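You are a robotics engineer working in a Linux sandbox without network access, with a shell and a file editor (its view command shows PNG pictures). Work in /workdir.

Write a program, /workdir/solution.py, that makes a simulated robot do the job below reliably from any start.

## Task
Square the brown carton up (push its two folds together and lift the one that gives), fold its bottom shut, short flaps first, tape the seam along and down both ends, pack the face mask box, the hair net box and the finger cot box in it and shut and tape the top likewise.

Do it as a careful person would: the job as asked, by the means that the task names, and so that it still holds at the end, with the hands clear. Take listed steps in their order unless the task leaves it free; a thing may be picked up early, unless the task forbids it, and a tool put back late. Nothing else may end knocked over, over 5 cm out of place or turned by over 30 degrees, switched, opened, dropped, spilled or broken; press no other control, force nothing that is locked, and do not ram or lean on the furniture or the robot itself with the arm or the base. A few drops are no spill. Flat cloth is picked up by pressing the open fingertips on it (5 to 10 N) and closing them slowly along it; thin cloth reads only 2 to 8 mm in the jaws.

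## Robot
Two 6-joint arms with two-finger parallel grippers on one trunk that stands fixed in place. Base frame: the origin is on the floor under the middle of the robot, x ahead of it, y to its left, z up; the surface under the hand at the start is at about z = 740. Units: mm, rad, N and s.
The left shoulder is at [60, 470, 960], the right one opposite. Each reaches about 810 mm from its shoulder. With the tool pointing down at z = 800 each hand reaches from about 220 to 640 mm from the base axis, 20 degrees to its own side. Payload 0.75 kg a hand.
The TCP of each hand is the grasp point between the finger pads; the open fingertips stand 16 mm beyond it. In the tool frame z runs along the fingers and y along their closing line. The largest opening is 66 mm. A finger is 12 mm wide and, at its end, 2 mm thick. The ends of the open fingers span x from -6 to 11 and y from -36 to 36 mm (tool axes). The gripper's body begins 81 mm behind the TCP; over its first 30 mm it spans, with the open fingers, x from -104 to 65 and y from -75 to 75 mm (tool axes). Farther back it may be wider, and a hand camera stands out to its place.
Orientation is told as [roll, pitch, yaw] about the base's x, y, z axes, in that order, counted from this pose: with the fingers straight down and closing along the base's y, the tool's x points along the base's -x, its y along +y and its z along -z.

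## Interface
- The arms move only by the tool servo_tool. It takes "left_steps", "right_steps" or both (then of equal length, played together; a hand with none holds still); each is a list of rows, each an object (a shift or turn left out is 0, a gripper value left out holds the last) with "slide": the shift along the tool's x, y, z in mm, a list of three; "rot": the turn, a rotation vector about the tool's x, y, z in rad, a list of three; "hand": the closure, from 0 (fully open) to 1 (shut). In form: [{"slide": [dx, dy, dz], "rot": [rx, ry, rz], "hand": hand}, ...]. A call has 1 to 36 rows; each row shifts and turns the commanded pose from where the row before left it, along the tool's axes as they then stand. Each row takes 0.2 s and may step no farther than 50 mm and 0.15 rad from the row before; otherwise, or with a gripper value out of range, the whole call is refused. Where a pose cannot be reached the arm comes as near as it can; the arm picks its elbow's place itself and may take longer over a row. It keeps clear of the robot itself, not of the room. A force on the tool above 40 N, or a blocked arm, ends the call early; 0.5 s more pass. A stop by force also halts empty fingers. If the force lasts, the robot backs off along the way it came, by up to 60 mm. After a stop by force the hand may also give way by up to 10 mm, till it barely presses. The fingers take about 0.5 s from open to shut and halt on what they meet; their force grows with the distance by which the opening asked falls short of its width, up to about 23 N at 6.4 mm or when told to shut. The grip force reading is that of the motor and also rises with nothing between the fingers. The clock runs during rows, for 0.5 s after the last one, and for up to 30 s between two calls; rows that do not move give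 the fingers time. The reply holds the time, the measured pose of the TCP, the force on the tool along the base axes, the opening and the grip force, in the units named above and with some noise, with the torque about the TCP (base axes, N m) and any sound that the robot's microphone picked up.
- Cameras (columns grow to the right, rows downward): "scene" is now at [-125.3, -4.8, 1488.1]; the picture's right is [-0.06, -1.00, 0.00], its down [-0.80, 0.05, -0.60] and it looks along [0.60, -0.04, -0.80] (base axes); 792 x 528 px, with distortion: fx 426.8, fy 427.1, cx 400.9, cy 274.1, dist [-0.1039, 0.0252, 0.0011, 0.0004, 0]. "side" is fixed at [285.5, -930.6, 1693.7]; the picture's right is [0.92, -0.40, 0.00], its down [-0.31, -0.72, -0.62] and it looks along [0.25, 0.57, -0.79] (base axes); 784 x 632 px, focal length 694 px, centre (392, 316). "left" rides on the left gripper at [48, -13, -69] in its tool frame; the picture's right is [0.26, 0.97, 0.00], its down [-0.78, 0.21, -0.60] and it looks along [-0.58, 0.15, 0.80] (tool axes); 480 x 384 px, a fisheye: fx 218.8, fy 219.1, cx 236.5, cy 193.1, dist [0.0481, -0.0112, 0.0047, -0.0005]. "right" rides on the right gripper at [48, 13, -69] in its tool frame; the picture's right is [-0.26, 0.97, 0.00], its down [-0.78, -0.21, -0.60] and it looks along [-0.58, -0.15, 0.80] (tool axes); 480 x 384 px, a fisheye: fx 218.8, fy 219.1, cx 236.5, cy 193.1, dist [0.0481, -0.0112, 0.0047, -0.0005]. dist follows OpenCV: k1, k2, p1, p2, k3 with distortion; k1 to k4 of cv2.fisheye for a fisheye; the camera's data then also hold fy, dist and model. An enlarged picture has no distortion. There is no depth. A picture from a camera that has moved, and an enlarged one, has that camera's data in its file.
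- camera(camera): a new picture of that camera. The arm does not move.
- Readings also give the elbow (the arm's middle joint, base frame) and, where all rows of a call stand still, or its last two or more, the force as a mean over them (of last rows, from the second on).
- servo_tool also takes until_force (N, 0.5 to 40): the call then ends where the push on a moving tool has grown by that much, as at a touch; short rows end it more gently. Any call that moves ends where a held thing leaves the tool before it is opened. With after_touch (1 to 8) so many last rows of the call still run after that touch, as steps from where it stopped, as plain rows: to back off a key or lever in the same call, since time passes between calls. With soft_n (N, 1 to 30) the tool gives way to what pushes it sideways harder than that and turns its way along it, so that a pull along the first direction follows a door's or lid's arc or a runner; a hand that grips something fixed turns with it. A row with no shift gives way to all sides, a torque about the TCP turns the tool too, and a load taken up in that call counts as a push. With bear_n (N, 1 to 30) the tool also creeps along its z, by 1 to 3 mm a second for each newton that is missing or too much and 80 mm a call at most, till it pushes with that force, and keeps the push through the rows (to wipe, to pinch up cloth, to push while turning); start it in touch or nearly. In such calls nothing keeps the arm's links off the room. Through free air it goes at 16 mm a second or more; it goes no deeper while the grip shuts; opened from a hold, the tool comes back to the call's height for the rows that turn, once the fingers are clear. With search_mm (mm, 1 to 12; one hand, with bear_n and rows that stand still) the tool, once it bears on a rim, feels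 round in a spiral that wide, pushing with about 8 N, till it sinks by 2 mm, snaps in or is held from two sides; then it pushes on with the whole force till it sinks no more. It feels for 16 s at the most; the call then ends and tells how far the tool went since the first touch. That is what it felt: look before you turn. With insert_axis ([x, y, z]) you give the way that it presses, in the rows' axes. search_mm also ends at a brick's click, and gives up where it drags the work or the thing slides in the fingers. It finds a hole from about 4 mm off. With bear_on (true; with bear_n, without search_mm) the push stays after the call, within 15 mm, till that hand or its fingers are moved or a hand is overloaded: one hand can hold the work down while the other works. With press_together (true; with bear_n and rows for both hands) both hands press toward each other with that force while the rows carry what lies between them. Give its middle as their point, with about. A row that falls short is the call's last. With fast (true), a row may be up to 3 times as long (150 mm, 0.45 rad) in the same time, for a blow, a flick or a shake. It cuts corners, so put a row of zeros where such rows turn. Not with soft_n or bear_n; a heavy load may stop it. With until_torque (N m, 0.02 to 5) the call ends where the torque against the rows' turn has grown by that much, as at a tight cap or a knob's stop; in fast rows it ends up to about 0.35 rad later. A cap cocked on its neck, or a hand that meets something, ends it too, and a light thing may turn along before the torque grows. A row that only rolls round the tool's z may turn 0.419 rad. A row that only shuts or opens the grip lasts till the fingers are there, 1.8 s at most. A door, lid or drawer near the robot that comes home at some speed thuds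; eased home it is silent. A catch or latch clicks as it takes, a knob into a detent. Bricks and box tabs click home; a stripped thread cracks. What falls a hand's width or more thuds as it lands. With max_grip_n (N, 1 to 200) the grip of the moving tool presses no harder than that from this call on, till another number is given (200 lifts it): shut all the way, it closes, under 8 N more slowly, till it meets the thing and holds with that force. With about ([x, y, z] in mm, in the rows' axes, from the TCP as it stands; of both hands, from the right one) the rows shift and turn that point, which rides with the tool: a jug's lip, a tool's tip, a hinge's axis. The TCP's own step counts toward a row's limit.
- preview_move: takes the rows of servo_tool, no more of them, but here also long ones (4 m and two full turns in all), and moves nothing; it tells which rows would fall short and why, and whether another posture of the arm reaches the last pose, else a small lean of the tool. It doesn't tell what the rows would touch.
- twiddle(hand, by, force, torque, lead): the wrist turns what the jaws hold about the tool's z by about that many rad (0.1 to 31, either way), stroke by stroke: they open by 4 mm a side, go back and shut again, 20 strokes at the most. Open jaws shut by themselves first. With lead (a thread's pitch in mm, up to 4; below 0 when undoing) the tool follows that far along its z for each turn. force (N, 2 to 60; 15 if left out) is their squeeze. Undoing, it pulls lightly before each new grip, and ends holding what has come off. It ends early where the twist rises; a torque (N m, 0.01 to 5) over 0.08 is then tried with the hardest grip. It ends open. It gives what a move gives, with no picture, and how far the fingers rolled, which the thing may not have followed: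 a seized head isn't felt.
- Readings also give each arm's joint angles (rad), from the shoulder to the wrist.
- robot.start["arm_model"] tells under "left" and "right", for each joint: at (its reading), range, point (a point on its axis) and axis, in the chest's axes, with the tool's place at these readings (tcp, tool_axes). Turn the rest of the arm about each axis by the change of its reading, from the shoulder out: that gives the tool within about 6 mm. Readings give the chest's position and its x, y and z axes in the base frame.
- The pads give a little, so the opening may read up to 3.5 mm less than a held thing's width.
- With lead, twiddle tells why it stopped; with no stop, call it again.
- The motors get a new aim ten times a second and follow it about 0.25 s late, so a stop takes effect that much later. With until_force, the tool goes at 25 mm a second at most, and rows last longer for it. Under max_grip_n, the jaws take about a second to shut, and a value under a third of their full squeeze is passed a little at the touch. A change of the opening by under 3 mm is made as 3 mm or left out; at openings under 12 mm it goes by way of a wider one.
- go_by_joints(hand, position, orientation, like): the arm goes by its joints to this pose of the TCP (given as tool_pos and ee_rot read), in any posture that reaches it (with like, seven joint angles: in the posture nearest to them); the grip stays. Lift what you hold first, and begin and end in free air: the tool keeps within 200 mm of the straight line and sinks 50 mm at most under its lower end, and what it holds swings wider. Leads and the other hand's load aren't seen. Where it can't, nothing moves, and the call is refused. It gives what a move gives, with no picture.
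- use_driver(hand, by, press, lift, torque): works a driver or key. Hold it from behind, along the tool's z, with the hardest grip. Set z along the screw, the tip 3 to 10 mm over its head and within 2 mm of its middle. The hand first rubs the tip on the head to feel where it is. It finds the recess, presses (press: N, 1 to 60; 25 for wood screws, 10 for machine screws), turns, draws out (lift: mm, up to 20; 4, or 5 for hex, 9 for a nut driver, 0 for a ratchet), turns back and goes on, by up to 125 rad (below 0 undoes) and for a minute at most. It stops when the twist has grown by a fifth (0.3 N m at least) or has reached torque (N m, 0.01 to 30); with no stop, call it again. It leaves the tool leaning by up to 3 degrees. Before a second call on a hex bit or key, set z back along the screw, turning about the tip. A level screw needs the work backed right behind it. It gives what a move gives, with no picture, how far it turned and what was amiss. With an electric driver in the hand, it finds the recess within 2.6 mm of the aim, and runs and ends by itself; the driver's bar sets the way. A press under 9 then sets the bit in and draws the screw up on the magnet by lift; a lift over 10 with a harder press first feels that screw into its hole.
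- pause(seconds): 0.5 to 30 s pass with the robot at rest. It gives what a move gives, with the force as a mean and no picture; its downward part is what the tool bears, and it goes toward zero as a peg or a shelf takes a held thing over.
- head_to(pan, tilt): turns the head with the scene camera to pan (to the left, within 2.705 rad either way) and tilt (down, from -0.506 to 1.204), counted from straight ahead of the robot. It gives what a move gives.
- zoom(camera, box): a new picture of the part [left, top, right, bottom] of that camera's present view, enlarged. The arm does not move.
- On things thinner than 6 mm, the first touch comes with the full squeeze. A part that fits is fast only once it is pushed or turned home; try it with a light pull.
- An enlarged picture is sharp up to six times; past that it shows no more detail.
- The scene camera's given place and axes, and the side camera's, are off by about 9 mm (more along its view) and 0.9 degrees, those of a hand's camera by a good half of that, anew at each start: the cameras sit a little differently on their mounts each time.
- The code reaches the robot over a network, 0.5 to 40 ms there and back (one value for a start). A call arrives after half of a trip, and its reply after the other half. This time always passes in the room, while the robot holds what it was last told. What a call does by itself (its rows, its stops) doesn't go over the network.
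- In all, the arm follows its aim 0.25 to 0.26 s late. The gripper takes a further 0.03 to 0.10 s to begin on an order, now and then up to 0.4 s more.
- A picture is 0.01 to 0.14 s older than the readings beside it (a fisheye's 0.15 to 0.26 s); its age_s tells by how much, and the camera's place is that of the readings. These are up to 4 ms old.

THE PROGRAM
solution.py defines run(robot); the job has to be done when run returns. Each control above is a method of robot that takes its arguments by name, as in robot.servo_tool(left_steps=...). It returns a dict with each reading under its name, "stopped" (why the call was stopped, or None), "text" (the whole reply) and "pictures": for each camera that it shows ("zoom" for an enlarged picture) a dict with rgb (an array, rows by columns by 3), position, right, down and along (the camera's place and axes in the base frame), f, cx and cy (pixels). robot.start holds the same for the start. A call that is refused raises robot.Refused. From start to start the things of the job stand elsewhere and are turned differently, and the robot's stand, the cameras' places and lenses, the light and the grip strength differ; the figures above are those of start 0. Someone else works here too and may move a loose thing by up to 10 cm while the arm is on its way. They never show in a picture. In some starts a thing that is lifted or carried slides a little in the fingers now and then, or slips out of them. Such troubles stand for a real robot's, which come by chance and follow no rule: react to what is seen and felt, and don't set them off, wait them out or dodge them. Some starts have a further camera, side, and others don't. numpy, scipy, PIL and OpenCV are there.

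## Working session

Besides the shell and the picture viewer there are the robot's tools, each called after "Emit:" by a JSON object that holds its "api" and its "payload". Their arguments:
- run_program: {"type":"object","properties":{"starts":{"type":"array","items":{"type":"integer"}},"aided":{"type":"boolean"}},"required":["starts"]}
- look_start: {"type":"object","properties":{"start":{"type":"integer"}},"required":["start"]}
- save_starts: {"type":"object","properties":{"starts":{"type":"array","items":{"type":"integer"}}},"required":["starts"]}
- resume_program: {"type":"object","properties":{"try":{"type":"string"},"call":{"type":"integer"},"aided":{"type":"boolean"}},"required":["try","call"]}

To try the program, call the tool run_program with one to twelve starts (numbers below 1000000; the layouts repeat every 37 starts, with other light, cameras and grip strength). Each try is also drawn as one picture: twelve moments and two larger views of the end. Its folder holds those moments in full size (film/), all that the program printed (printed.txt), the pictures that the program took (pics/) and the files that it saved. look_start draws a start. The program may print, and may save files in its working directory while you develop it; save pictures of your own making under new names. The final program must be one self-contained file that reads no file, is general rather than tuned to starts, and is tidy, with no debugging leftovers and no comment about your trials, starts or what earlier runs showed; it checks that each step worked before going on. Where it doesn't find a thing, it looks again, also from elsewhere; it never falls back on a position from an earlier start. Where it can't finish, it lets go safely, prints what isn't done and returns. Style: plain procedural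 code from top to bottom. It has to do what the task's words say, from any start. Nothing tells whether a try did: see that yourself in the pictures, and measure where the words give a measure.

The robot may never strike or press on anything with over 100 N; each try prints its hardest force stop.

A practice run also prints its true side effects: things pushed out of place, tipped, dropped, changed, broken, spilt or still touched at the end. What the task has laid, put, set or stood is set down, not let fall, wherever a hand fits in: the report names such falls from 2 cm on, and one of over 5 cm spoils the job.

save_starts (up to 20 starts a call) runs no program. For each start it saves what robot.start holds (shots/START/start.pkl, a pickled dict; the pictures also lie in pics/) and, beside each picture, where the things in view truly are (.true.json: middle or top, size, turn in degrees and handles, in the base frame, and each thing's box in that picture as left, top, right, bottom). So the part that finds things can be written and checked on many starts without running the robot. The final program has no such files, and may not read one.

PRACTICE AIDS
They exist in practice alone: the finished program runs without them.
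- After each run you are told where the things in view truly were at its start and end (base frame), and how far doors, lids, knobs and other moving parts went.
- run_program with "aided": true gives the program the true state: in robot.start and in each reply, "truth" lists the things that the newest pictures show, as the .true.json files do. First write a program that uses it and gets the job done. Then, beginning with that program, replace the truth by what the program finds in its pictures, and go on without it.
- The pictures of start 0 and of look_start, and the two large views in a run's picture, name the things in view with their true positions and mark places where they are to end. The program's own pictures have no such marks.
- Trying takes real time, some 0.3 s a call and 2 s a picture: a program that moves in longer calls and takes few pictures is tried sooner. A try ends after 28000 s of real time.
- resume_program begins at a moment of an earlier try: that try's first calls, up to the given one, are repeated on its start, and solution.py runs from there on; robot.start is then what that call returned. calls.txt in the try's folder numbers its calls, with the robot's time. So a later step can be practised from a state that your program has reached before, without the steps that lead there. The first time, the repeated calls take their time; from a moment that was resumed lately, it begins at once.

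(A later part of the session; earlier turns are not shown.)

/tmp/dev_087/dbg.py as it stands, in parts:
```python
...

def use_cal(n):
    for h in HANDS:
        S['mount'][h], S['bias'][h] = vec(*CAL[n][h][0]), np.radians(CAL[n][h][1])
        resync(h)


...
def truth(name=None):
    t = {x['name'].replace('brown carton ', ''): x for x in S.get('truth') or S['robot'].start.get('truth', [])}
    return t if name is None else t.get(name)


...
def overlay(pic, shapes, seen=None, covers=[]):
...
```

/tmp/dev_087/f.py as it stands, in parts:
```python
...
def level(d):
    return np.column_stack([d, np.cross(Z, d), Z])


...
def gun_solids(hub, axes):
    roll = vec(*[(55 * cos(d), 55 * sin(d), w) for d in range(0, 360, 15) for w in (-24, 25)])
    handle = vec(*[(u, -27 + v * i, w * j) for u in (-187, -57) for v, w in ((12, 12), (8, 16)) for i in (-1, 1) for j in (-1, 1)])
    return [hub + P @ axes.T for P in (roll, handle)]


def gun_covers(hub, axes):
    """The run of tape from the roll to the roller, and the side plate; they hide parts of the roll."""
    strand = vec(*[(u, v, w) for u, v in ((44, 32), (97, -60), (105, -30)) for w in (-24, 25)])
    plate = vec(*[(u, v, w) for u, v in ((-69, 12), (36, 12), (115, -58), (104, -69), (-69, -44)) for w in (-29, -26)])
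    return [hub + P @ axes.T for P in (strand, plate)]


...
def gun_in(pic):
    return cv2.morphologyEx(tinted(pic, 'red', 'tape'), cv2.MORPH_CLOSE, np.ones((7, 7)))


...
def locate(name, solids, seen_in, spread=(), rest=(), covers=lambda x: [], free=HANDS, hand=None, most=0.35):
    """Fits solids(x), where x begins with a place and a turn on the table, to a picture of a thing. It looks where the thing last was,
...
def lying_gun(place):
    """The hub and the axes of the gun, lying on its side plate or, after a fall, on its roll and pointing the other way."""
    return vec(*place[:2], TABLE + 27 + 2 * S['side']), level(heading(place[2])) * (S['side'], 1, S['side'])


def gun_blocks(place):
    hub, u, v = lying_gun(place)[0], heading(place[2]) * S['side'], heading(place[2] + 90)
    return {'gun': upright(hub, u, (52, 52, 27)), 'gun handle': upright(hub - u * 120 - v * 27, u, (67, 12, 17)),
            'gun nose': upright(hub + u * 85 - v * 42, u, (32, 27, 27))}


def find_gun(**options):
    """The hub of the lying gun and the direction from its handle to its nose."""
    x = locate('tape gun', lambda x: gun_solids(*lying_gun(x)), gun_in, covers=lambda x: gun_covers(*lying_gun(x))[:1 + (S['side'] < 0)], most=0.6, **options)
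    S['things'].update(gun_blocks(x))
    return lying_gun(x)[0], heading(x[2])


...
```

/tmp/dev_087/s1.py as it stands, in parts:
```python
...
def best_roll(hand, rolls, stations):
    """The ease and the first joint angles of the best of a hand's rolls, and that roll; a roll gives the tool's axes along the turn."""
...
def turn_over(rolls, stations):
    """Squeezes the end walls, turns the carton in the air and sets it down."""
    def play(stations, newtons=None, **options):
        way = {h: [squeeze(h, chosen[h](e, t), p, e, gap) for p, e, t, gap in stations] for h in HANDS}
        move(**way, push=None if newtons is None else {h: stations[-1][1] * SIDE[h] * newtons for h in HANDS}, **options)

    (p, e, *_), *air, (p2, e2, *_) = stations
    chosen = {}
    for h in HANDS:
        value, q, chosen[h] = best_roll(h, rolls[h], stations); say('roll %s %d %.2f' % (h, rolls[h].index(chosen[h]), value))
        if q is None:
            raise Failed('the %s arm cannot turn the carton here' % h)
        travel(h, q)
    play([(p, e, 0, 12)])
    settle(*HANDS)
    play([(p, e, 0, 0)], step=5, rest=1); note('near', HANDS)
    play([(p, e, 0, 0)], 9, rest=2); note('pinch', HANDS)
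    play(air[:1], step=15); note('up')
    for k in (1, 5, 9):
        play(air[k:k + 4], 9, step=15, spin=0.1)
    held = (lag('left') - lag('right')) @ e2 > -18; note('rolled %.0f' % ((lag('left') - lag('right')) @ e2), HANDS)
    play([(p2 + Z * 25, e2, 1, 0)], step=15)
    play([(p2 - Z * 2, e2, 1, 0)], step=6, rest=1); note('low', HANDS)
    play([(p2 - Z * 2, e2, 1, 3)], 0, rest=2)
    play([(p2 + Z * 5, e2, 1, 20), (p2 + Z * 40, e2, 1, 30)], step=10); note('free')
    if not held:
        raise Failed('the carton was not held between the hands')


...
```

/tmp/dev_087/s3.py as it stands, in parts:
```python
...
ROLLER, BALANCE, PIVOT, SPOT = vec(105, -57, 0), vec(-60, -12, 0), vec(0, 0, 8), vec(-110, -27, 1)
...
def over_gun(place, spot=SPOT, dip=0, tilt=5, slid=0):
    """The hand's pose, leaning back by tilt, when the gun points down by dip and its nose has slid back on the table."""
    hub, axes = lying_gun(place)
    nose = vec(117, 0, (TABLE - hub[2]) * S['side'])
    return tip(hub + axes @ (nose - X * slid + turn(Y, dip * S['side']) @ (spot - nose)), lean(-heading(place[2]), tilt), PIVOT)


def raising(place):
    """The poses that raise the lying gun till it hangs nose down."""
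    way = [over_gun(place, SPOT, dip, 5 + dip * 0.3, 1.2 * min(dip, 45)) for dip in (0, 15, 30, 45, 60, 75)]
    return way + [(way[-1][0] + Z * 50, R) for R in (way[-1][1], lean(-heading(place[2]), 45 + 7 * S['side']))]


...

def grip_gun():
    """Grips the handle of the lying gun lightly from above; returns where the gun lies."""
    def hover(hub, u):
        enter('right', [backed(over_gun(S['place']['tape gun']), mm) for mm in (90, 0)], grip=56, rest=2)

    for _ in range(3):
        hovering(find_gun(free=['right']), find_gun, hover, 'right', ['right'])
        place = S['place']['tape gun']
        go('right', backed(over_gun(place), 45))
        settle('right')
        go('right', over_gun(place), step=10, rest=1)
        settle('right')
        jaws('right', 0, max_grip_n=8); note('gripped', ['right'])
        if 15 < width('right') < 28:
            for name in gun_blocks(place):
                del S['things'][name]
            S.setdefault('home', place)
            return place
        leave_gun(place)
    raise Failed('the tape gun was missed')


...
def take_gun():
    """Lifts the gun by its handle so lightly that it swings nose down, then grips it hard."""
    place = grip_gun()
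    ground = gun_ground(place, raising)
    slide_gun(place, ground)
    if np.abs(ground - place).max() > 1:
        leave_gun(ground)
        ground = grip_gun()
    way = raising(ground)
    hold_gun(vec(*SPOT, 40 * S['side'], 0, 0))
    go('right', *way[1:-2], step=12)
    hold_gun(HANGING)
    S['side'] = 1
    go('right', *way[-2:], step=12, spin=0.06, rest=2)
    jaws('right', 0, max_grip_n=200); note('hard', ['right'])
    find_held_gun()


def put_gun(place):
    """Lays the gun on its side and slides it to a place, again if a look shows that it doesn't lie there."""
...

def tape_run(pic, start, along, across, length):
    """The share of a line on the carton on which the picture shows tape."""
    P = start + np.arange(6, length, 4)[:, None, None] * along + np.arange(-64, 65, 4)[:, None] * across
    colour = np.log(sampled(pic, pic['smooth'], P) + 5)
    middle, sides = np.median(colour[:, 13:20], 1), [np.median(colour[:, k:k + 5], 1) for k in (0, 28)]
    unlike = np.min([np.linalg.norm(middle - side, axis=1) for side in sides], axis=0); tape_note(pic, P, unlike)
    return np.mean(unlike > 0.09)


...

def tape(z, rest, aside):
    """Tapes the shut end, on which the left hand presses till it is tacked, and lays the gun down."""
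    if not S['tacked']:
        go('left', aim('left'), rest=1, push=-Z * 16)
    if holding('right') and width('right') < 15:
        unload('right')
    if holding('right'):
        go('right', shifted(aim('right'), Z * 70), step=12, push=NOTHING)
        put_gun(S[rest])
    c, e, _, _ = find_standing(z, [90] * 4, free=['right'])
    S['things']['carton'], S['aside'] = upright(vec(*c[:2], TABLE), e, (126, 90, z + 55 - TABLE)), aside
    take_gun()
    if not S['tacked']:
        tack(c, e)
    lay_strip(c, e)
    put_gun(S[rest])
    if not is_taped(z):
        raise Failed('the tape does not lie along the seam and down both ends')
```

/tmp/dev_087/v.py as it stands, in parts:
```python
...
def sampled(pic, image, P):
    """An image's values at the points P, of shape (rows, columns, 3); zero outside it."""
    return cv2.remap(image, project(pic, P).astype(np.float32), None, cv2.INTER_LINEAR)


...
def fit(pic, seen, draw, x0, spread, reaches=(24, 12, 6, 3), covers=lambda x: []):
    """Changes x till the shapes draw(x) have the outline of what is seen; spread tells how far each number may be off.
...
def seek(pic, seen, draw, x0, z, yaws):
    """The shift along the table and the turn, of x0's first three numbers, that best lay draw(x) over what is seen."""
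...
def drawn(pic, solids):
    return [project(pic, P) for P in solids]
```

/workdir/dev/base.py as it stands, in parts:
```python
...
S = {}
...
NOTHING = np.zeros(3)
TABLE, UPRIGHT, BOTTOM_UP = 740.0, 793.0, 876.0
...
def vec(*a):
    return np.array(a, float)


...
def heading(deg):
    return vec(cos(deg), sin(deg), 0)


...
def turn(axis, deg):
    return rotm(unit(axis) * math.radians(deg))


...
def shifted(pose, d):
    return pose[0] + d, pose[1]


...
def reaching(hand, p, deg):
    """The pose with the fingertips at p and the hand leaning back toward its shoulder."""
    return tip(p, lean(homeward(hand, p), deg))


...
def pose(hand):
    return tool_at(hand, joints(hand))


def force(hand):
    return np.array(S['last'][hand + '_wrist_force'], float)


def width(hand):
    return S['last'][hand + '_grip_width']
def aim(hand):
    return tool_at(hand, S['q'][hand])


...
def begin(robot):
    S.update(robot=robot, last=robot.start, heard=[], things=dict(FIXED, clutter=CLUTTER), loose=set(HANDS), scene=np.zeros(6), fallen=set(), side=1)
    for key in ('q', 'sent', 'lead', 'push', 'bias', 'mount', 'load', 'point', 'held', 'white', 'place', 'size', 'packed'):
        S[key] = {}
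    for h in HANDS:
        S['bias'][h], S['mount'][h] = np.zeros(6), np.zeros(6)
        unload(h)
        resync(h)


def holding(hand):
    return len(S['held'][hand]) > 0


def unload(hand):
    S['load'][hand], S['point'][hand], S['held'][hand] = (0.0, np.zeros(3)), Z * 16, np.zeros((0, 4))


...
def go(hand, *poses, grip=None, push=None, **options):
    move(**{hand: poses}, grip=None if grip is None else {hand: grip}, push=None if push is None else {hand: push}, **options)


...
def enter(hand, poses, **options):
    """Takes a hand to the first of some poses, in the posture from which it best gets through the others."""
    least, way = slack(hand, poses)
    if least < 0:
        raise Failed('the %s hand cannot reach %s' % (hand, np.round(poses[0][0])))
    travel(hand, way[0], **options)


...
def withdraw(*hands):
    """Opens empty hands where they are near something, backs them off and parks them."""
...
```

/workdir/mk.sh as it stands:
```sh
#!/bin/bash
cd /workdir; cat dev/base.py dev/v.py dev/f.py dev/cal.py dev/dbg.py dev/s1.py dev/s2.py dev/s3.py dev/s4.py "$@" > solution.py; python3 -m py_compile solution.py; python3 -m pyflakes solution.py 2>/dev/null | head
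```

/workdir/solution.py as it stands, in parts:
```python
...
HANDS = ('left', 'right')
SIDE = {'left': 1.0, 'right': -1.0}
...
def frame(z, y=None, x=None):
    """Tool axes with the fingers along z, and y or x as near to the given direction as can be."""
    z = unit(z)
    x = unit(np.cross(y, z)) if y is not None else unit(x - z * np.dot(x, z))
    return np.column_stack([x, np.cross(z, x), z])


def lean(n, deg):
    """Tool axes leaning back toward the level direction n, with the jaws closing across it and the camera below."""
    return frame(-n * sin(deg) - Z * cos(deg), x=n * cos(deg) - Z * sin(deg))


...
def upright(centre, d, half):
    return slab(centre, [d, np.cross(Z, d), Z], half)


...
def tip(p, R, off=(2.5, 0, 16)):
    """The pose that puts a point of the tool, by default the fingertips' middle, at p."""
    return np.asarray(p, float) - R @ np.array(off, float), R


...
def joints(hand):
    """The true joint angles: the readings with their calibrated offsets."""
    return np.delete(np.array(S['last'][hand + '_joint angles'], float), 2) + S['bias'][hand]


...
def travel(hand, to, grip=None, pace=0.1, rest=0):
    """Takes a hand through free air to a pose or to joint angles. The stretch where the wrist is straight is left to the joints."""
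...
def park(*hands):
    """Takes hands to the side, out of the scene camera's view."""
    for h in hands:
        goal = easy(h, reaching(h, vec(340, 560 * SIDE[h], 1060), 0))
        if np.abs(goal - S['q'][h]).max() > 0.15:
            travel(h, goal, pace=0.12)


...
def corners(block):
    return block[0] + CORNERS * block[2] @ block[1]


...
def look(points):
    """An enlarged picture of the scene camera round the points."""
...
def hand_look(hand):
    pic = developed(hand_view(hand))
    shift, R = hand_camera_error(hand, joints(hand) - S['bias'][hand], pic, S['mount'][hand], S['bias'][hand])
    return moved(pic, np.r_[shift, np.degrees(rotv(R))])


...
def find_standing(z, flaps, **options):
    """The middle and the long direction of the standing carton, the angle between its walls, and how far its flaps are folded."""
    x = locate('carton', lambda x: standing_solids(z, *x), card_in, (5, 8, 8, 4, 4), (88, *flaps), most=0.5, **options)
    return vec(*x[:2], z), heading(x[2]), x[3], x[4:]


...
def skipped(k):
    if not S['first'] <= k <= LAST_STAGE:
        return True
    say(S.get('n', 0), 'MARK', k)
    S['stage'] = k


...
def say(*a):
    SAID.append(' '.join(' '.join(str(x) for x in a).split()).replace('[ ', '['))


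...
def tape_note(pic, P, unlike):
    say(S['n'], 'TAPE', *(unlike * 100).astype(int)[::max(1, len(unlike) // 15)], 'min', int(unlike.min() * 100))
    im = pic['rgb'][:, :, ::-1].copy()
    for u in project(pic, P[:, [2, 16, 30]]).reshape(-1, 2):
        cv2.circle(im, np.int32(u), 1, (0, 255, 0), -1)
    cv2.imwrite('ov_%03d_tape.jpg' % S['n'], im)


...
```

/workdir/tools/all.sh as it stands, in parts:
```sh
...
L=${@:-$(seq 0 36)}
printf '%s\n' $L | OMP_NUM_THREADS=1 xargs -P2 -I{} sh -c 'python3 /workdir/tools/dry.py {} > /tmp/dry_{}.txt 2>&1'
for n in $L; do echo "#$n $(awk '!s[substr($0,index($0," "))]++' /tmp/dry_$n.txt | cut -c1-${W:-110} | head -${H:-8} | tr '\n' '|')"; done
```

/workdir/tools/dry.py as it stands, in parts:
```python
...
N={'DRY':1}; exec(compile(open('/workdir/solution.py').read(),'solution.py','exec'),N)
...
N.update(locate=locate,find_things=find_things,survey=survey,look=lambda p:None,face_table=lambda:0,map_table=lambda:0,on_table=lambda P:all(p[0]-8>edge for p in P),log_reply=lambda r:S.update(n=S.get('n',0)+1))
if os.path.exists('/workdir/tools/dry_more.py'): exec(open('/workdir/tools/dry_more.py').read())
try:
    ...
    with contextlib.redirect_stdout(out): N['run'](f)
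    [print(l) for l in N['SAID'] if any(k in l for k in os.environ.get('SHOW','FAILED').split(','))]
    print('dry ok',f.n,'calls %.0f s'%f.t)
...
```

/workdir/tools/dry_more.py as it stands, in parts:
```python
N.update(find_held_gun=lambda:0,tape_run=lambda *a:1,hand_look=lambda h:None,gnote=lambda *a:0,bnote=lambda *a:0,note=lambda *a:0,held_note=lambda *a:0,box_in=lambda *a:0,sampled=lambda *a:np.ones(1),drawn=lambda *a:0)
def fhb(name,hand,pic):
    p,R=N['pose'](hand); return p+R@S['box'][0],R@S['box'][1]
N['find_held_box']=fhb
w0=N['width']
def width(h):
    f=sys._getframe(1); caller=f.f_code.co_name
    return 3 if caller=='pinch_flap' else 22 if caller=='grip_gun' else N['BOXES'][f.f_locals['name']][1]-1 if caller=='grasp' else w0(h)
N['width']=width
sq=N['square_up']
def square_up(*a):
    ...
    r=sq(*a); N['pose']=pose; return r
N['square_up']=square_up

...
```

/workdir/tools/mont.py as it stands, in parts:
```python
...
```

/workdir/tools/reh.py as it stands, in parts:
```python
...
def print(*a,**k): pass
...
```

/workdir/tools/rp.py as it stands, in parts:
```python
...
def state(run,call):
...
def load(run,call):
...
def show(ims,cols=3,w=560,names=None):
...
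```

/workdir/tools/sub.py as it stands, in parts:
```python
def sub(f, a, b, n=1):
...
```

```bash
cd /workdir; cat > /tmp/a.py <<'E'
exec(open('/workdir/tools/rp.py').read())
def tr(pic,start,along,across,length):
    P = start + np.arange(4, length, 2)[:, None, None] * along + np.arange(-64, 65, 2)[:, None] * across
    colour = cv2.blur(np.log(sampled(pic, pic['smooth'], P) + 5), (1, 7))
    middle, sides = np.median(colour[:, 25:40], 1), [np.median(colour[:, k:k + 10], 1) for k in (0, 55)]
    return np.min([np.linalg.norm(middle - side, axis=1) for side in sides], axis=0)*100
for run,n in (('087_start15',630),('087_start15',751),('087_start15',1006)):
    pic=load(run,n); state(run,n+1); x=S['place']['carton']; e=heading(x[2]); a=np.cross(Z,e); top=vec(*x[:2],UPRIGHT+53)
    print(run,n,*tr(pic,top-e*120,e,a,236)[::3].astype(int))
for d in sorted(glob.glob('/workdir/runs/08[57]_*')):
    if not os.path.exists(d+'/notes.txt'): continue
    run=d.split('/')[-1]; N=[int(l.split()[0]) for l in open(d+'/notes.txt') if ' TAPE ' in l]; out=[]
    for k,n in enumerate(N):
        pic=load(run,n); x=S['place']['carton']; e=heading(x[2]); a=np.cross(Z,e); top=vec(*x[:2],(BOTTOM_UP if S['stage']==4 else UPRIGHT)+53)
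        if k%3==0: u=tr(pic,top-e*120,e,a,236)
        else: m=-e*(1 if k%3==1 else -1); u=tr(pic,top+m*123.5-Z*4,-Z,a,46)
        out.append('%.0f'%u.min())
    print(run,*out)
E
python3 /tmp/a.py
```

```text
087_start15 630 93 122 122 55 83 111 52 11 6 8 7 8 7 7 4 4 4 5 4 5 5 5 3 5 5 6 6 6 6 6 5 6 5 4 3 4 6 6 5
087_start15 751 71 65 38 38 36 24 5 2 5 7 8 7 3 8 13 14 13 11 11 11 11 11 11 12 13 14 14 15 16 11 5 6 5 4 3 4 5 7 6
087_start15 1006 74 69 39 39 39 40 33 28 22 1 4 6 4 7 14 17 16 15 14 13 13 13 11 11 11 12 12 14 15 12 6 5 3 11 19 19 21 22 23
085_start10 12 43 71 9 2 62 9 1 63 10 1 58
085_start12
085_start19
085_start20 23 24 60 24 21 58
085_start21 12 47 63 11 28 55
085_start26 13 24 58 10 12 61
085_start31 17 28 56 16 18 20
085_start35 17 44 52 16 26 5 16 26 63
085_start5 11 47 61 11 25 62
085_start8 11 36 75 11 28 60
087_start13 12 40 58 11 25 59
087_start14 12 51 57 8 27 60
087_start15 13 42 57 11 22 68
087_start16 12 42 58 10 29 60
087_start2 15 53 53 11 31 81
087_start37 15 39 53 12 26 65
087_start38 19 50 54 20 34 62
087_start4 14 61 69 13 45 64
087_start48 13 35 56 10 25 56
087_start6 12 39 58 12 25 59
087_start7 16 47 56 17 36 54
087_start9 12 27 59 12 22 56
```

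```bash
cd /workdir; sed -i 's/    middle, sides = np.median(colour\[:, 25:40\]/    colour -= 0.7 * colour.mean(2, keepdims=True)\n    middle, sides = np.median(colour[:, 25:40]/; s/axis=0)\*100/axis=0)*1000/' /tmp/a.py; python3 /tmp/a.py
```

```text
087_start15 630 265 382 366 193 298 384 249 72 26 25 26 26 26 21 16 17 19 19 18 18 17 19 18 21 24 19 18 21 23 21 18 19 19 15 17 20 19 22 15
087_start15 751 217 198 121 124 113 82 20 6 22 26 22 25 16 51 69 74 76 79 85 92 100 107 114 126 134 139 140 148 157 119 40 14 18 14 11 15 18 22 18
087_start15 1006 229 214 130 128 125 129 112 98 78 17 18 26 19 47 68 76 78 78 81 81 84 91 95 101 112 122 126 139 145 117 33 13 18 117 179 191 209 223 230
085_start10 82 394 582 65 9 503 65 6 514 65 7 485
085_start12
085_start19
085_start20 225 232 515 229 203 468
085_start21 82 414 528 76 264 454
085_start26 116 239 487 87 112 494
085_start31 158 262 460 164 180 160
085_start35 165 423 450 155 259 19 160 253 528
085_start5 85 413 526 72 256 517
085_start8 76 356 601 72 278 505
087_start13 81 360 505 92 248 511
087_start14 78 428 503 65 264 471
087_start15 87 375 515 69 189 532
087_start16 74 403 501 75 284 504
087_start2 95 436 478 77 295 671
087_start37 110 340 477 103 253 512
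087_start38 179 430 442 195 314 492
087_start4 90 500 573 84 414 509
087_start48 108 324 457 94 242 457
087_start6 82 347 500 99 251 505
087_start7 162 410 447 166 342 449
087_start9 111 253 478 115 220 465
```

```bash
cd /workdir; cat > /tmp/p.py <<'E'
exec(open('/workdir/tools/sub.py').read())
s=open('/workdir/dev/s3.py').read()
a=s.index('def tape_run('); b=s.index('def tape(z')
s=s[:a]+'''def tape_seen(pic, start, along, across, length):
    """Whether a picture shows tape all along a line on the carton: its tint differs from that of the card on either side."""
    P = start + np.arange(4, length, 2)[:, None, None] * along + np.arange(-64, 65, 2)[:, None] * across
    colour = cv2.blur(np.log(sampled(pic, pic['smooth'], P) + 5), (1, 7))
    colour -= 0.7 * colour.mean(2, keepdims=True)
    middle, sides = np.median(colour[:, 25:40], 1), [np.median(colour[:, k:k + 10], 1) for k in (0, 55)]
    unlike = np.min([np.linalg.norm(middle - side, axis=1) for side in sides], axis=0); tape_note(pic, P[::2, ::2], unlike * 10)
    return unlike.min() > 0.04


def is_taped(z):
    """Looks whether tape lies along the seam and down both end walls."""
    park(*HANDS)
    c, e, _, _ = find_standing(z, [90] * 4)
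    a, top = np.cross(Z, e), c + Z * 53
    seen = [tape_seen(look(corners(upright(top, e, (130, 95, 5)))), top - e * 120, e, a, 236)]
    for h in HANDS:
        n = -e * SIDE[h]
        travel(h, tip(top + n * 225 + Z * 50, lean(n, 55)), grip=66, rest=3)
        seen.append(tape_seen(hand_look(h), top + n * 123.5 - Z * 4, -Z, a, 46))
    return all(seen)


'''+s[b:]
open('/workdir/dev/s3.py','w').write(s)
sub('tools/dry_more.py','tape_run=','tape_seen=')
open('/workdir/tools/final.py','w').write('''"""Builds the tidy file from the dev parts: final.py [OUT]"""
import ast,sys,re,subprocess
DEBUG={'note','gnote','bnote','say','seen_note','cal_note','plan_note','gun_note','tape_note','held_note','log_reply','resume','fail_note'}
src=open('/workdir/dev/head.py').read()+''.join(open('/workdir/dev/%s.py'%f).read() for f in 'base v f cal s1 s2 s3 s4 t1'.split())
src=src[:src.index('\\n\\ndebug_run = run')].replace('        if skipped(k): continue\\n','').replace(" + ' %s %s' % (ways[h][-1].round(2), q)",'')
lines=src.split('\\n')
for n in sorted((n for n in ast.walk(ast.parse(src)) if isinstance(n,ast.Expr) and isinstance(n.value,ast.Call) and getattr(n.value.func,'id','') in DEBUG),key=lambda n:(-n.lineno,-n.col_offset)):
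    assert n.lineno==n.end_lineno
    l=lines[n.lineno-1]; l=l[:n.col_offset].rstrip('; ')+l[n.end_col_offset:]
    if l.strip(): lines[n.lineno-1]=l
    else: del lines[n.lineno-1]
src='\\n'.join(lines)
src=re.sub(r'\\n+(# -----)',r'\\n\\n\\n\\1',src)
out=sys.argv[1] if len(sys.argv)>1 else '/workdir/solution.py'
open(out,'w').write(src); compile(src,out,'exec')
print(out,src.count('\\n'),'lines, longest',max(map(len,src.split('\\n'))))
tree=ast.parse(src); import builtins
defined={n.name for n in ast.walk(tree) if isinstance(n,(ast.FunctionDef,ast.ClassDef))}; stored={n.id for n in ast.walk(tree) if isinstance(n,ast.Name) and isinstance(n.ctx,ast.Store)}|{n.arg for n in ast.walk(tree) if isinstance(n,ast.arg)}|{n.name for n in ast.walk(tree) if isinstance(n,ast.ExceptHandler)}|{(n.asname or n.name) for n in ast.walk(tree) if isinstance(n,ast.alias)}
used={n.id for n in ast.walk(tree) if isinstance(n,ast.Name) and isinstance(n.ctx,ast.Load)}
print('undefined',used-defined-stored-set(dir(builtins)),'unused',(defined|stored)-used-{'run','_',None})
for f in ast.walk(tree):
    if isinstance(f,ast.FunctionDef):
        st={n.id for n in ast.walk(f) if isinstance(n,ast.Name) and isinstance(n.ctx,ast.Store)}|{a.arg for a in f.args.args}; ld={n.id for n in ast.walk(f) if isinstance(n,ast.Name) and isinstance(n.ctx,ast.Load)}
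        if st-ld-{'_'}: print(f.name,'unused',st-ld-{'_'})
''')
open('/workdir/dev/head.py','w').write('''"""Squares a flat carton up, shuts and tapes its bottom, packs three boxes in it, and shuts and tapes its top.

Lengths are in mm and forces in N; angles are in degrees, except those of joints. A pose is (p, R): the TCP and the tool's
axes as columns, in the base frame. Of the carton, c is the middle, e the long direction (toward the right hand) and a the
direction across it (away from the robot). S holds what the program has learnt about the robot and the things.
"""
''')
sub('dev/s1.py', "value, q, chosen[h] = best_roll(h, rolls[h], stations); say('roll %s %d %.2f' % (h, rolls[h].index(chosen[h]), value))", "_, q, chosen[h] = best_roll(h, rolls[h], stations); say('roll %s %d %.2f' % (h, rolls[h].index(chosen[h]), _))")
E
python3 /tmp/p.py && python3 tools/final.py /tmp/final.py && grep -n '; ' /tmp/final.py | grep -v '"""' | cut -c1-150; tail -c 300 /tmp/final.py; awk 'length>140' /tmp/final.py | wc -l
```

```text
/tmp/final.py 2059 lines, longest 168
undefined set() unused {'force'}
hover unused {'u', 'hub'}
worth unused {'n'}
hover unused {'c', 'e'}
3:Lengths are in mm and forces in N; angles are in degrees, except those of joints. A pose is (p, R): the TCP and the tool's
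e(steps):
        try:
            retried(action, tries)
        except Exception as why:
            print('Stopped, because', why)
            let_go()
            print('Not done:', ', '.join(name for name, _, _ in steps[k:]))
            return
    print('The carton is packed and taped shut.')
27
```

```bash
cd /workdir; cat > /tmp/p.py <<'E'
exec(open('/workdir/tools/sub.py').read())
f='''def force(hand):
    return np.array(S['last'][hand + '_wrist_force'], float)


'''
sub('dev/base.py', f, '')
sub('dev/dbg.py', 'def use_cal(n):', f+'def use_cal(n):')
sub('tools/dry.py', "for l in N['SAID']", "for l in N.get('SAID',[])")
E
python3 /tmp/p.py; grep -H 'AGAIN\|FAILED\|STOP' runs/08[2345]_*/notes.txt | sed 's#runs/##; s#/notes.txt##' | grep -v 'does not stick\|does not lie' | cut -c1-170; cat dev/e31.py
```

```text
082_start0:STOP 403 stopped in row 8 (left hand): the held thing left the tool; the commanded pose is now the measured one
082_start0:FAILED a move was stopped: stopped in row 8 (left hand): the held thing left the tool; the commanded pose is now the measured one
082_start11:FAILED a move was stopped: an arm fell short
082_start25:FAILED the right hand cannot reach [316. -487. 965.] [-0.4 -0.6 2.82 1.81 0.56 -2.13] [-0.43247112 -0.64683677 2.82326989 1.63529266 0.55475834 -1.9687611 ]
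082_start3:FAILED the carton cannot be seen
084_start0:468 AGAIN the hair net box was missed
084_start0:540 AGAIN the finger cot box was missed
084_start0:FAILED the carton cannot be seen
084_start1:520 AGAIN the hair net box was missed
084_start1:587 AGAIN the finger cot box was missed
084_start10:FAILED the left hand cannot reach [213. -256. 773.] [1.36 1.19 0.74 0. 0.27 -0. ] [1.3632864 1.22843656 0.74384167 0. 0.20938333 -0. ]
084_start11:393 AGAIN the face mask box was missed
084_start11:461 AGAIN the hair net box was missed
084_start11:STOP 807 stopped in row 21 (left hand): the force on the tool passed its limit at 40 N (the readings are from after the stop); the commanded pose is now the m
084_start11:FAILED a move was stopped: stopped in row 21 (left hand): the force on the tool passed its limit at 40 N (the readings are from after the stop); the commanded
084_start12:372 AGAIN the carton cannot be seen
084_start12:379 AGAIN the carton cannot be seen
084_start12:FAILED the carton cannot be seen
084_start17:339 AGAIN the left hand cannot reach [459. -96. 800.]
084_start17:363 AGAIN the left hand cannot reach [456. -98. 800.]
084_start17:387 AGAIN the left hand cannot reach [457. -97. 800.]
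084_start17:FAILED the left hand cannot reach [457. -97. 800.]
084_start19:FAILED the carton cannot be seen
084_start20:459 AGAIN the face mask box was missed
084_start20:STOP 484 stopped in row 1 (right hand): the held thing left the tool; the commanded pose is now the measured one
084_start20:484 AGAIN a move was stopped: stopped in row 1 (right hand): the held thing left the tool; the commanded pose is now the measured one
084_start20:495 AGAIN the face mask box is not seen in the carton
084_start20:517 AGAIN the face mask box cannot be seen
084_start20:FAILED the face mask box cannot be seen
084_start21:342 AGAIN a move was refused: it found no way there; nothing moved
084_start21:349 AGAIN the carton cannot be seen
084_start21:FAILED the carton cannot be seen
084_start3:367 AGAIN the carton cannot be seen
084_start3:374 AGAIN the carton cannot be seen
084_start3:FAILED the carton cannot be seen
084_start35:STOP 367 stopped in row 11 (right hand): the held thing left the tool; the commanded pose is now the measured one
084_start35:367 AGAIN a move was stopped: stopped in row 11 (right hand): the held thing left the tool; the commanded pose is now the measured one
084_start35:FAILED the tape gun cannot be seen
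084_start5:FAILED the cameras cannot be calibrated
085_start12:FAILED the finger cot box cannot be seen
085_start21:STOP 431 stopped in row 6 (left hand): the held thing left the tool; the commanded pose is now the measured one
085_start21:431 AGAIN a move was stopped: stopped in row 6 (left hand): the held thing left the tool; the commanded pose is now the measured one
085_start26:STOP 420 stopped in row 14 (right hand): the force on the tool passed its limit at 40 N (the readings are from after the stop); the commanded pose is now the 
085_start26:420 AGAIN a move was stopped: stopped in row 14 (right hand): the force on the tool passed its limit at 40 N (the readings are from after the stop); the comma
085_start8:STOP 307 stopped in row 3 (right hand): the held thing left the tool; the commanded pose is now the measured one
085_start8:307 AGAIN a move was stopped: stopped in row 3 (right hand): the held thing left the tool; the commanded pose is now the measured one

def test(robot):
    restore(robot)
    S['side'] = 1
    for h in HANDS: S['white'].setdefault(h, S['white']['scene'])
    go('right', shifted(aim('right'), Z * 70 + heading(-65) * 60), step=12, push=NOTHING)
    let_up(); park('left')
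    S['side'] = -1
    place = vec(470, -560, 30)
    way = [shifted(over_gun(place, S['grip'][:3], 50, 4), Z * up) for up in (90, 12)]
    enter('right', way, pace=0.06)
    go('right', way[1], step=10, rest=2)
    jaws('right', 66); unload('right')
    go('right', shifted(aim('right'), Z * 80)); park('right')
    print(truth('red tape gun'))
    S['place']['tape gun'] = place
    look(WHOLE_TABLE)
    find_gun(free=['right'])
    print(S['place']['tape gun'])
    take_gun()
    put_gun(S['home'])
```

```bash
cd /workdir; for a in "084_start35 367" "085_start8 307"; do set -- $a; grep -B9 -A9 "^STOP $2" runs/$1/notes.txt | sed 's/ c\[.*| \([lr]\) p/ \1 p/' | cut -c1-125; done; cat > /tmp/a.py <<'E'
exec(open('/workdir/tools/rp.py').read())
for run,n in (('084_start35',367),('085_start8',307)):
    for k in range(n-2,n+14):
        state(run,k); t=truth('red tape gun'); r=S['last']
        if k<=n+1 or k==n+13: print(k,pose('right')[0].round(),r['right_grip_width'],r.get('heard',''),t and (t['centre'],t['handles'],t.get('yaw'),t.get('tilt'),t['foot_top_z']))
E
python3 /tmp/a.py
```

```text
341 SEEN carton wide [351 -51 -121 91 90 90 90 90] bad0.40 d0.5 c[320 -34 829] yaw-121 sh88 B90/90/90/90 T1/-/-/1
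343 SEEN tape gun [383 -535 -1] bad0.38 d0.9 err[3. 5.]
345 SEEN tape gun right [387 -538 -1] bad0.49 d0.7 err[7. 1.]
349 gripped r p[276 -562 777] e[-1 2 -1] r0.2 F[0 -1 2] w22
349 PLAN ground [417 -538 -1] cost0.06 [1 1 1 1]
350 slid r p[303 -564 779] e[-3 -1 1] r0.4 F[-4 0 1] w22
354 SEEN tape gun [410 -535 -1] bad0.34 d0.7 err[2. 6.]
356 SEEN tape gun right [414 -538 -1] bad0.47 d0.7 err[7. 2.]
365 gripped r p[303 -564 778] e[0 -1 0] r0.3 F[0 0 0] w22
STOP 367 stopped in row 11 (right hand): the held thing left the tool; the commanded pose is now the measured one
367 AGAIN a move was stopped: stopped in row 11 (right hand): the held thing left the tool; the commanded pose is now the mea
369 SEEN carton [351 -51 -121 91 90 90 90 90] bad0.39 d0.6 c[320 -34 829] yaw-121 sh88 B90/90/90/90 T1/-/-/1
371 SEEN tape gun [393 -570 -28] bad0.76 d2.1 err[22. -9.]
374 SEEN tape gun wide [385 -597 138] bad0.81 d1.2 err[79. -58.]
377 SEEN tape gun right [401 -611 -40] bad0.53 d4.6 err[32. -43.]
FAILED the tape gun cannot be seen
[rip, rip, rip, rip]
[rip, rip, rip]
296 118 11 > 111 -4 14 th-47 psi1 c 3 -3
299 GUN [-137 -25 -1 -47 -1 0] bad0.19 true th-47 psi0 sp[-128 -24 1] rollerr[8 -2 4]
303 160 -2 > 165 -1 -3 th-46 psi-1 c 3 -3
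[rip]
304 136 -2 > 139 -3 -7 th-47 psi-2 c 1 -4
[rip, rip]
306 136 -42 > 139 0 -46 th-46 psi-2 c 0 -6
STOP 307 stopped in row 3 (right hand): the held thing left the tool; the commanded pose is now the measured one
[snap]
307 AGAIN a move was stopped: stopped in row 3 (right hand): the held thing left the tool; the commanded pose is now the meas
309 SEEN carton [352 -177 -66 88 90 90 90 90] bad0.08 d0.5 c[349 -181 876] yaw-66 sh88 B90/90/90/90 T0/-/1/1
311 SEEN tape gun [371 -447 62] bad0.21 d0.4 err[2. 7.]
313 SEEN tape gun right [375 -449 62] bad0.42 d0.9 err[6. 6.]
320 gripped r p[346 -557 776] e[-2 2 -1] r0.6 F[1 1 0] w22
320 PLAN ground [345 -419 62] cost0.10 [1 1 1 1]
321 slid r p[323 -533 782] e[5 -4 4] r1.5 F[0 -1 2] w22
325 SEEN tape gun [348 -421 60] bad0.23 d0.4 err[2. 8.]
365 [ 303. -564.  778.] 21.8  ([374.0, -550.0, 769.0], [[281.0, -565.0, 769.0]], -1.0, 0, [740.0, 798.0])
366 [ 441. -566.  976.] 22.1  ([469.0, -552.0, 888.0], [[435.0, -568.0, 975.0]], -3.0, 69, [734.0, 1042.0])
367 [ 445. -564. 1032.] 0.0  ([337.0, -554.0, 789.0], [[249.0, -523.0, 772.0]], -19.0, 90, [676.0, 903.0])
368 [ 445. -564. 1032.] 0.0  ([337.0, -554.0, 789.0], [[249.0, -523.0, 772.0]], -19.0, 90, [676.0, 903.0])
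380 [ 233. -319.  995.] 0.0  ([337.0, -554.0, 789.0], [[249.0, -523.0, 772.0]], -19.0, 90, [676.0, 903.0])
305 [ 508. -518.  950.] 21.8 rip, rip ([467.0, -426.0, 952.0], [[509.0, -511.0, 946.0]], 116.0, 90, [870.0, 1033.0])
306 [ 508. -518.  945.] 21.8  ([467.0, -425.0, 947.0], [[509.0, -511.0, 942.0]], 116.0, 90, [865.0, 1029.0])
307 [ 519. -546.  947.] 0.0 snap ([362.0, -489.0, 769.0], [[334.0, -580.0, 769.0]], 63.0, 0, [740.0, 798.0])
308 [ 519. -546.  947.] 0.0 snap ([362.0, -489.0, 769.0], [[334.0, -580.0, 769.0]], 63.0, 0, [740.0, 798.0])
320 [ 346. -557.  776.] 22.0  ([361.0, -488.0, 769.0], [[331.0, -578.0, 769.0]], 62.0, 0, [740.0, 798.0])
```

```bash
cd /workdir; cat > /tmp/p.py <<'E'
exec(open('/workdir/tools/sub.py').read())
sub('dev/base.py', ", fallen=set(), side=1)", ", fallen=set())")
sub('dev/f.py', '''    """The hub and the axes of the gun, lying on its side plate or, after a fall, on its roll and pointing the other way."""
    return vec(*place[:2], TABLE + 27 + 2 * S['side']), level(heading(place[2])) * (S['side'], 1, S['side'])
''', '''    """The hub and the axes of the gun as it lies on its side plate; they point to the nose, away from the roller and up."""
    return vec(*place[:2], TABLE + 29), level(heading(place[2]))


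def standing_gun(place):
    """The hub and the axes of the gun as it may stand after a fall, on its roll and the end of its handle."""
    return vec(*place[:2], TABLE + 55), level(heading(place[2])) @ turn(Y, -22) @ turn(X, -90)
''')
sub('dev/f.py', "heading(place[2]) * S['side'], heading(place[2] + 90)", "heading(place[2]), heading(place[2] + 90)")
sub('dev/f.py', "[:1 + (S['side'] < 0)]", "[:1]")
sub('dev/s3.py', "nose = vec(117, 0, (TABLE - hub[2]) * S['side'])", "nose = vec(117, 0, TABLE - hub[2])")
sub('dev/s3.py', "turn(Y, dip * S['side'])", "turn(Y, dip)")
sub('dev/s3.py', "45 + 7 * S['side']))]", "52))]")
sub('dev/s3.py', "vec(*SPOT, 40 * S['side'], 0, 0)", "vec(*SPOT, 40, 0, 0)")
sub('dev/s3.py', "    S['side'] = 1\n", "")
sub('dev/s3.py', '''def grip_gun():''', '''def tip_gun():
    """Looks whether the gun stands on its roll, and if so tips it back on its side plate."""
    try:
        x = locate('tape gun', lambda x: gun_solids(*standing_gun(x)), gun_in, covers=lambda x: gun_covers(*standing_gun(x)), free=[], most=0.45)
    except Failed:
        return
    hub, axes = standing_gun(x)
    S['things']['gun'] = upright(hub, heading(x[2]), (100, 30, 110))
    way = [reaching('right', hub + Z * up + axes[:, 2] * off, 0) for up, off in ((150, 60), (32, 60), (32, -30), (150, -30))]
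    enter('right', way, grip=0)
    go('right', *way[1:], step=12)
    park('right')


def grip_gun():''')
sub('dev/s3.py', """        unload('right')
    if holding('right'):
        go('right', shifted(aim('right'), Z * 70), step=12, push=NOTHING)
        put_gun(S[rest])
""", """        unload('right')
        S['fallen'].add('tape gun')
    if holding('right'):
        go('right', shifted(aim('right'), Z * 70), step=12, push=NOTHING)
        put_gun(S[rest])
    withdraw('right')
    if 'tape gun' in S['fallen']:
        tip_gun()
""")
E
python3 /tmp/p.py && grep -n "side'" dev/{base,v,f,cal,s1,s2,s3,s4,t1}.py; ls runs/086*/pics | tail -12 | tr '\n' ' '; tail -12 runs/086*/calls.txt | tr '\n' ';'; cat > /tmp/a.py <<'E'
exec(open('/workdir/tools/rp.py').read())
ims=[]
for run,n,x0 in (('084_start35',371,(393,-570,0)),('084_start35',373,(420,-150,0)),('085_start8',311,(393,-470,0))):
    pic=load(run,n); x=vec(*x0)
    sol=lambda x: drawn(pic,gun_solids(*standing_gun(x)))
    x=seek(pic,gun_in(pic),sol,x,TABLE+55,range(-180,181,12)); x=seek(pic,gun_in(pic),sol,x,TABLE+55,range(-180,181,6))
    x,w,bad=fit(pic,gun_in(pic),sol,x,(20,20,6),covers=lambda x: drawn(pic,gun_covers(*standing_gun(x))))
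    print(run,n,x.round(),bad); ims.append(overlay(pic,sol(x),gun_in(pic),drawn(pic,gun_covers(*standing_gun(x)))))
show(ims)
E
python3 /tmp/a.py
```

```text
dev/s3.py:183:    return c + e * s + w * (S['aside'] - 3 * cos(dip)) + Z * (52.75 + h) - G @ (ROLLER + axes.T @ hub), G @ axes.T
dev/s3.py:192:    way, off, aside = unit(end - start), -unit(vec(push @ e, push[2])) * 26, S['aside']
dev/s3.py:194:        S['aside'], S['heard'] = np.clip(aside + shift, -22, 22), []
dev/s3.py:205:    S['aside'] = aside
dev/s3.py:296:    S['things']['carton'], S['aside'] = upright(vec(*c[:2], TABLE), e, (126, 90, z + 55 - TABLE)), aside
437_zoom.json 437_zoom.png 439_zoom.json 439_zoom.png 440_zoom.json 440_zoom.png 441_zoom.json 441_zoom.png 442_zoom.json 442_zoom.png 444_right.json 444_right.png 384 699.8 s zoom;385 707.6 s servo_tool;386 707.6 s camera;387 708.0 s zoom;388 708.1 s zoom;389 713.9 s servo_tool;390 713.9 s zoom;391 714.1 s zoom;392 714.2 s zoom;393 714.5 s zoom;394 722.7 s servo_tool;395 722.7 s camera;084_start35 371 [ 387. -574.  -21.] 0.383177570093458
084_start35 373 [ 395. -575.  -20.] 0.2432432432432432
085_start8 311 [ 350. -438.   84.] 0.4113475177304965
```

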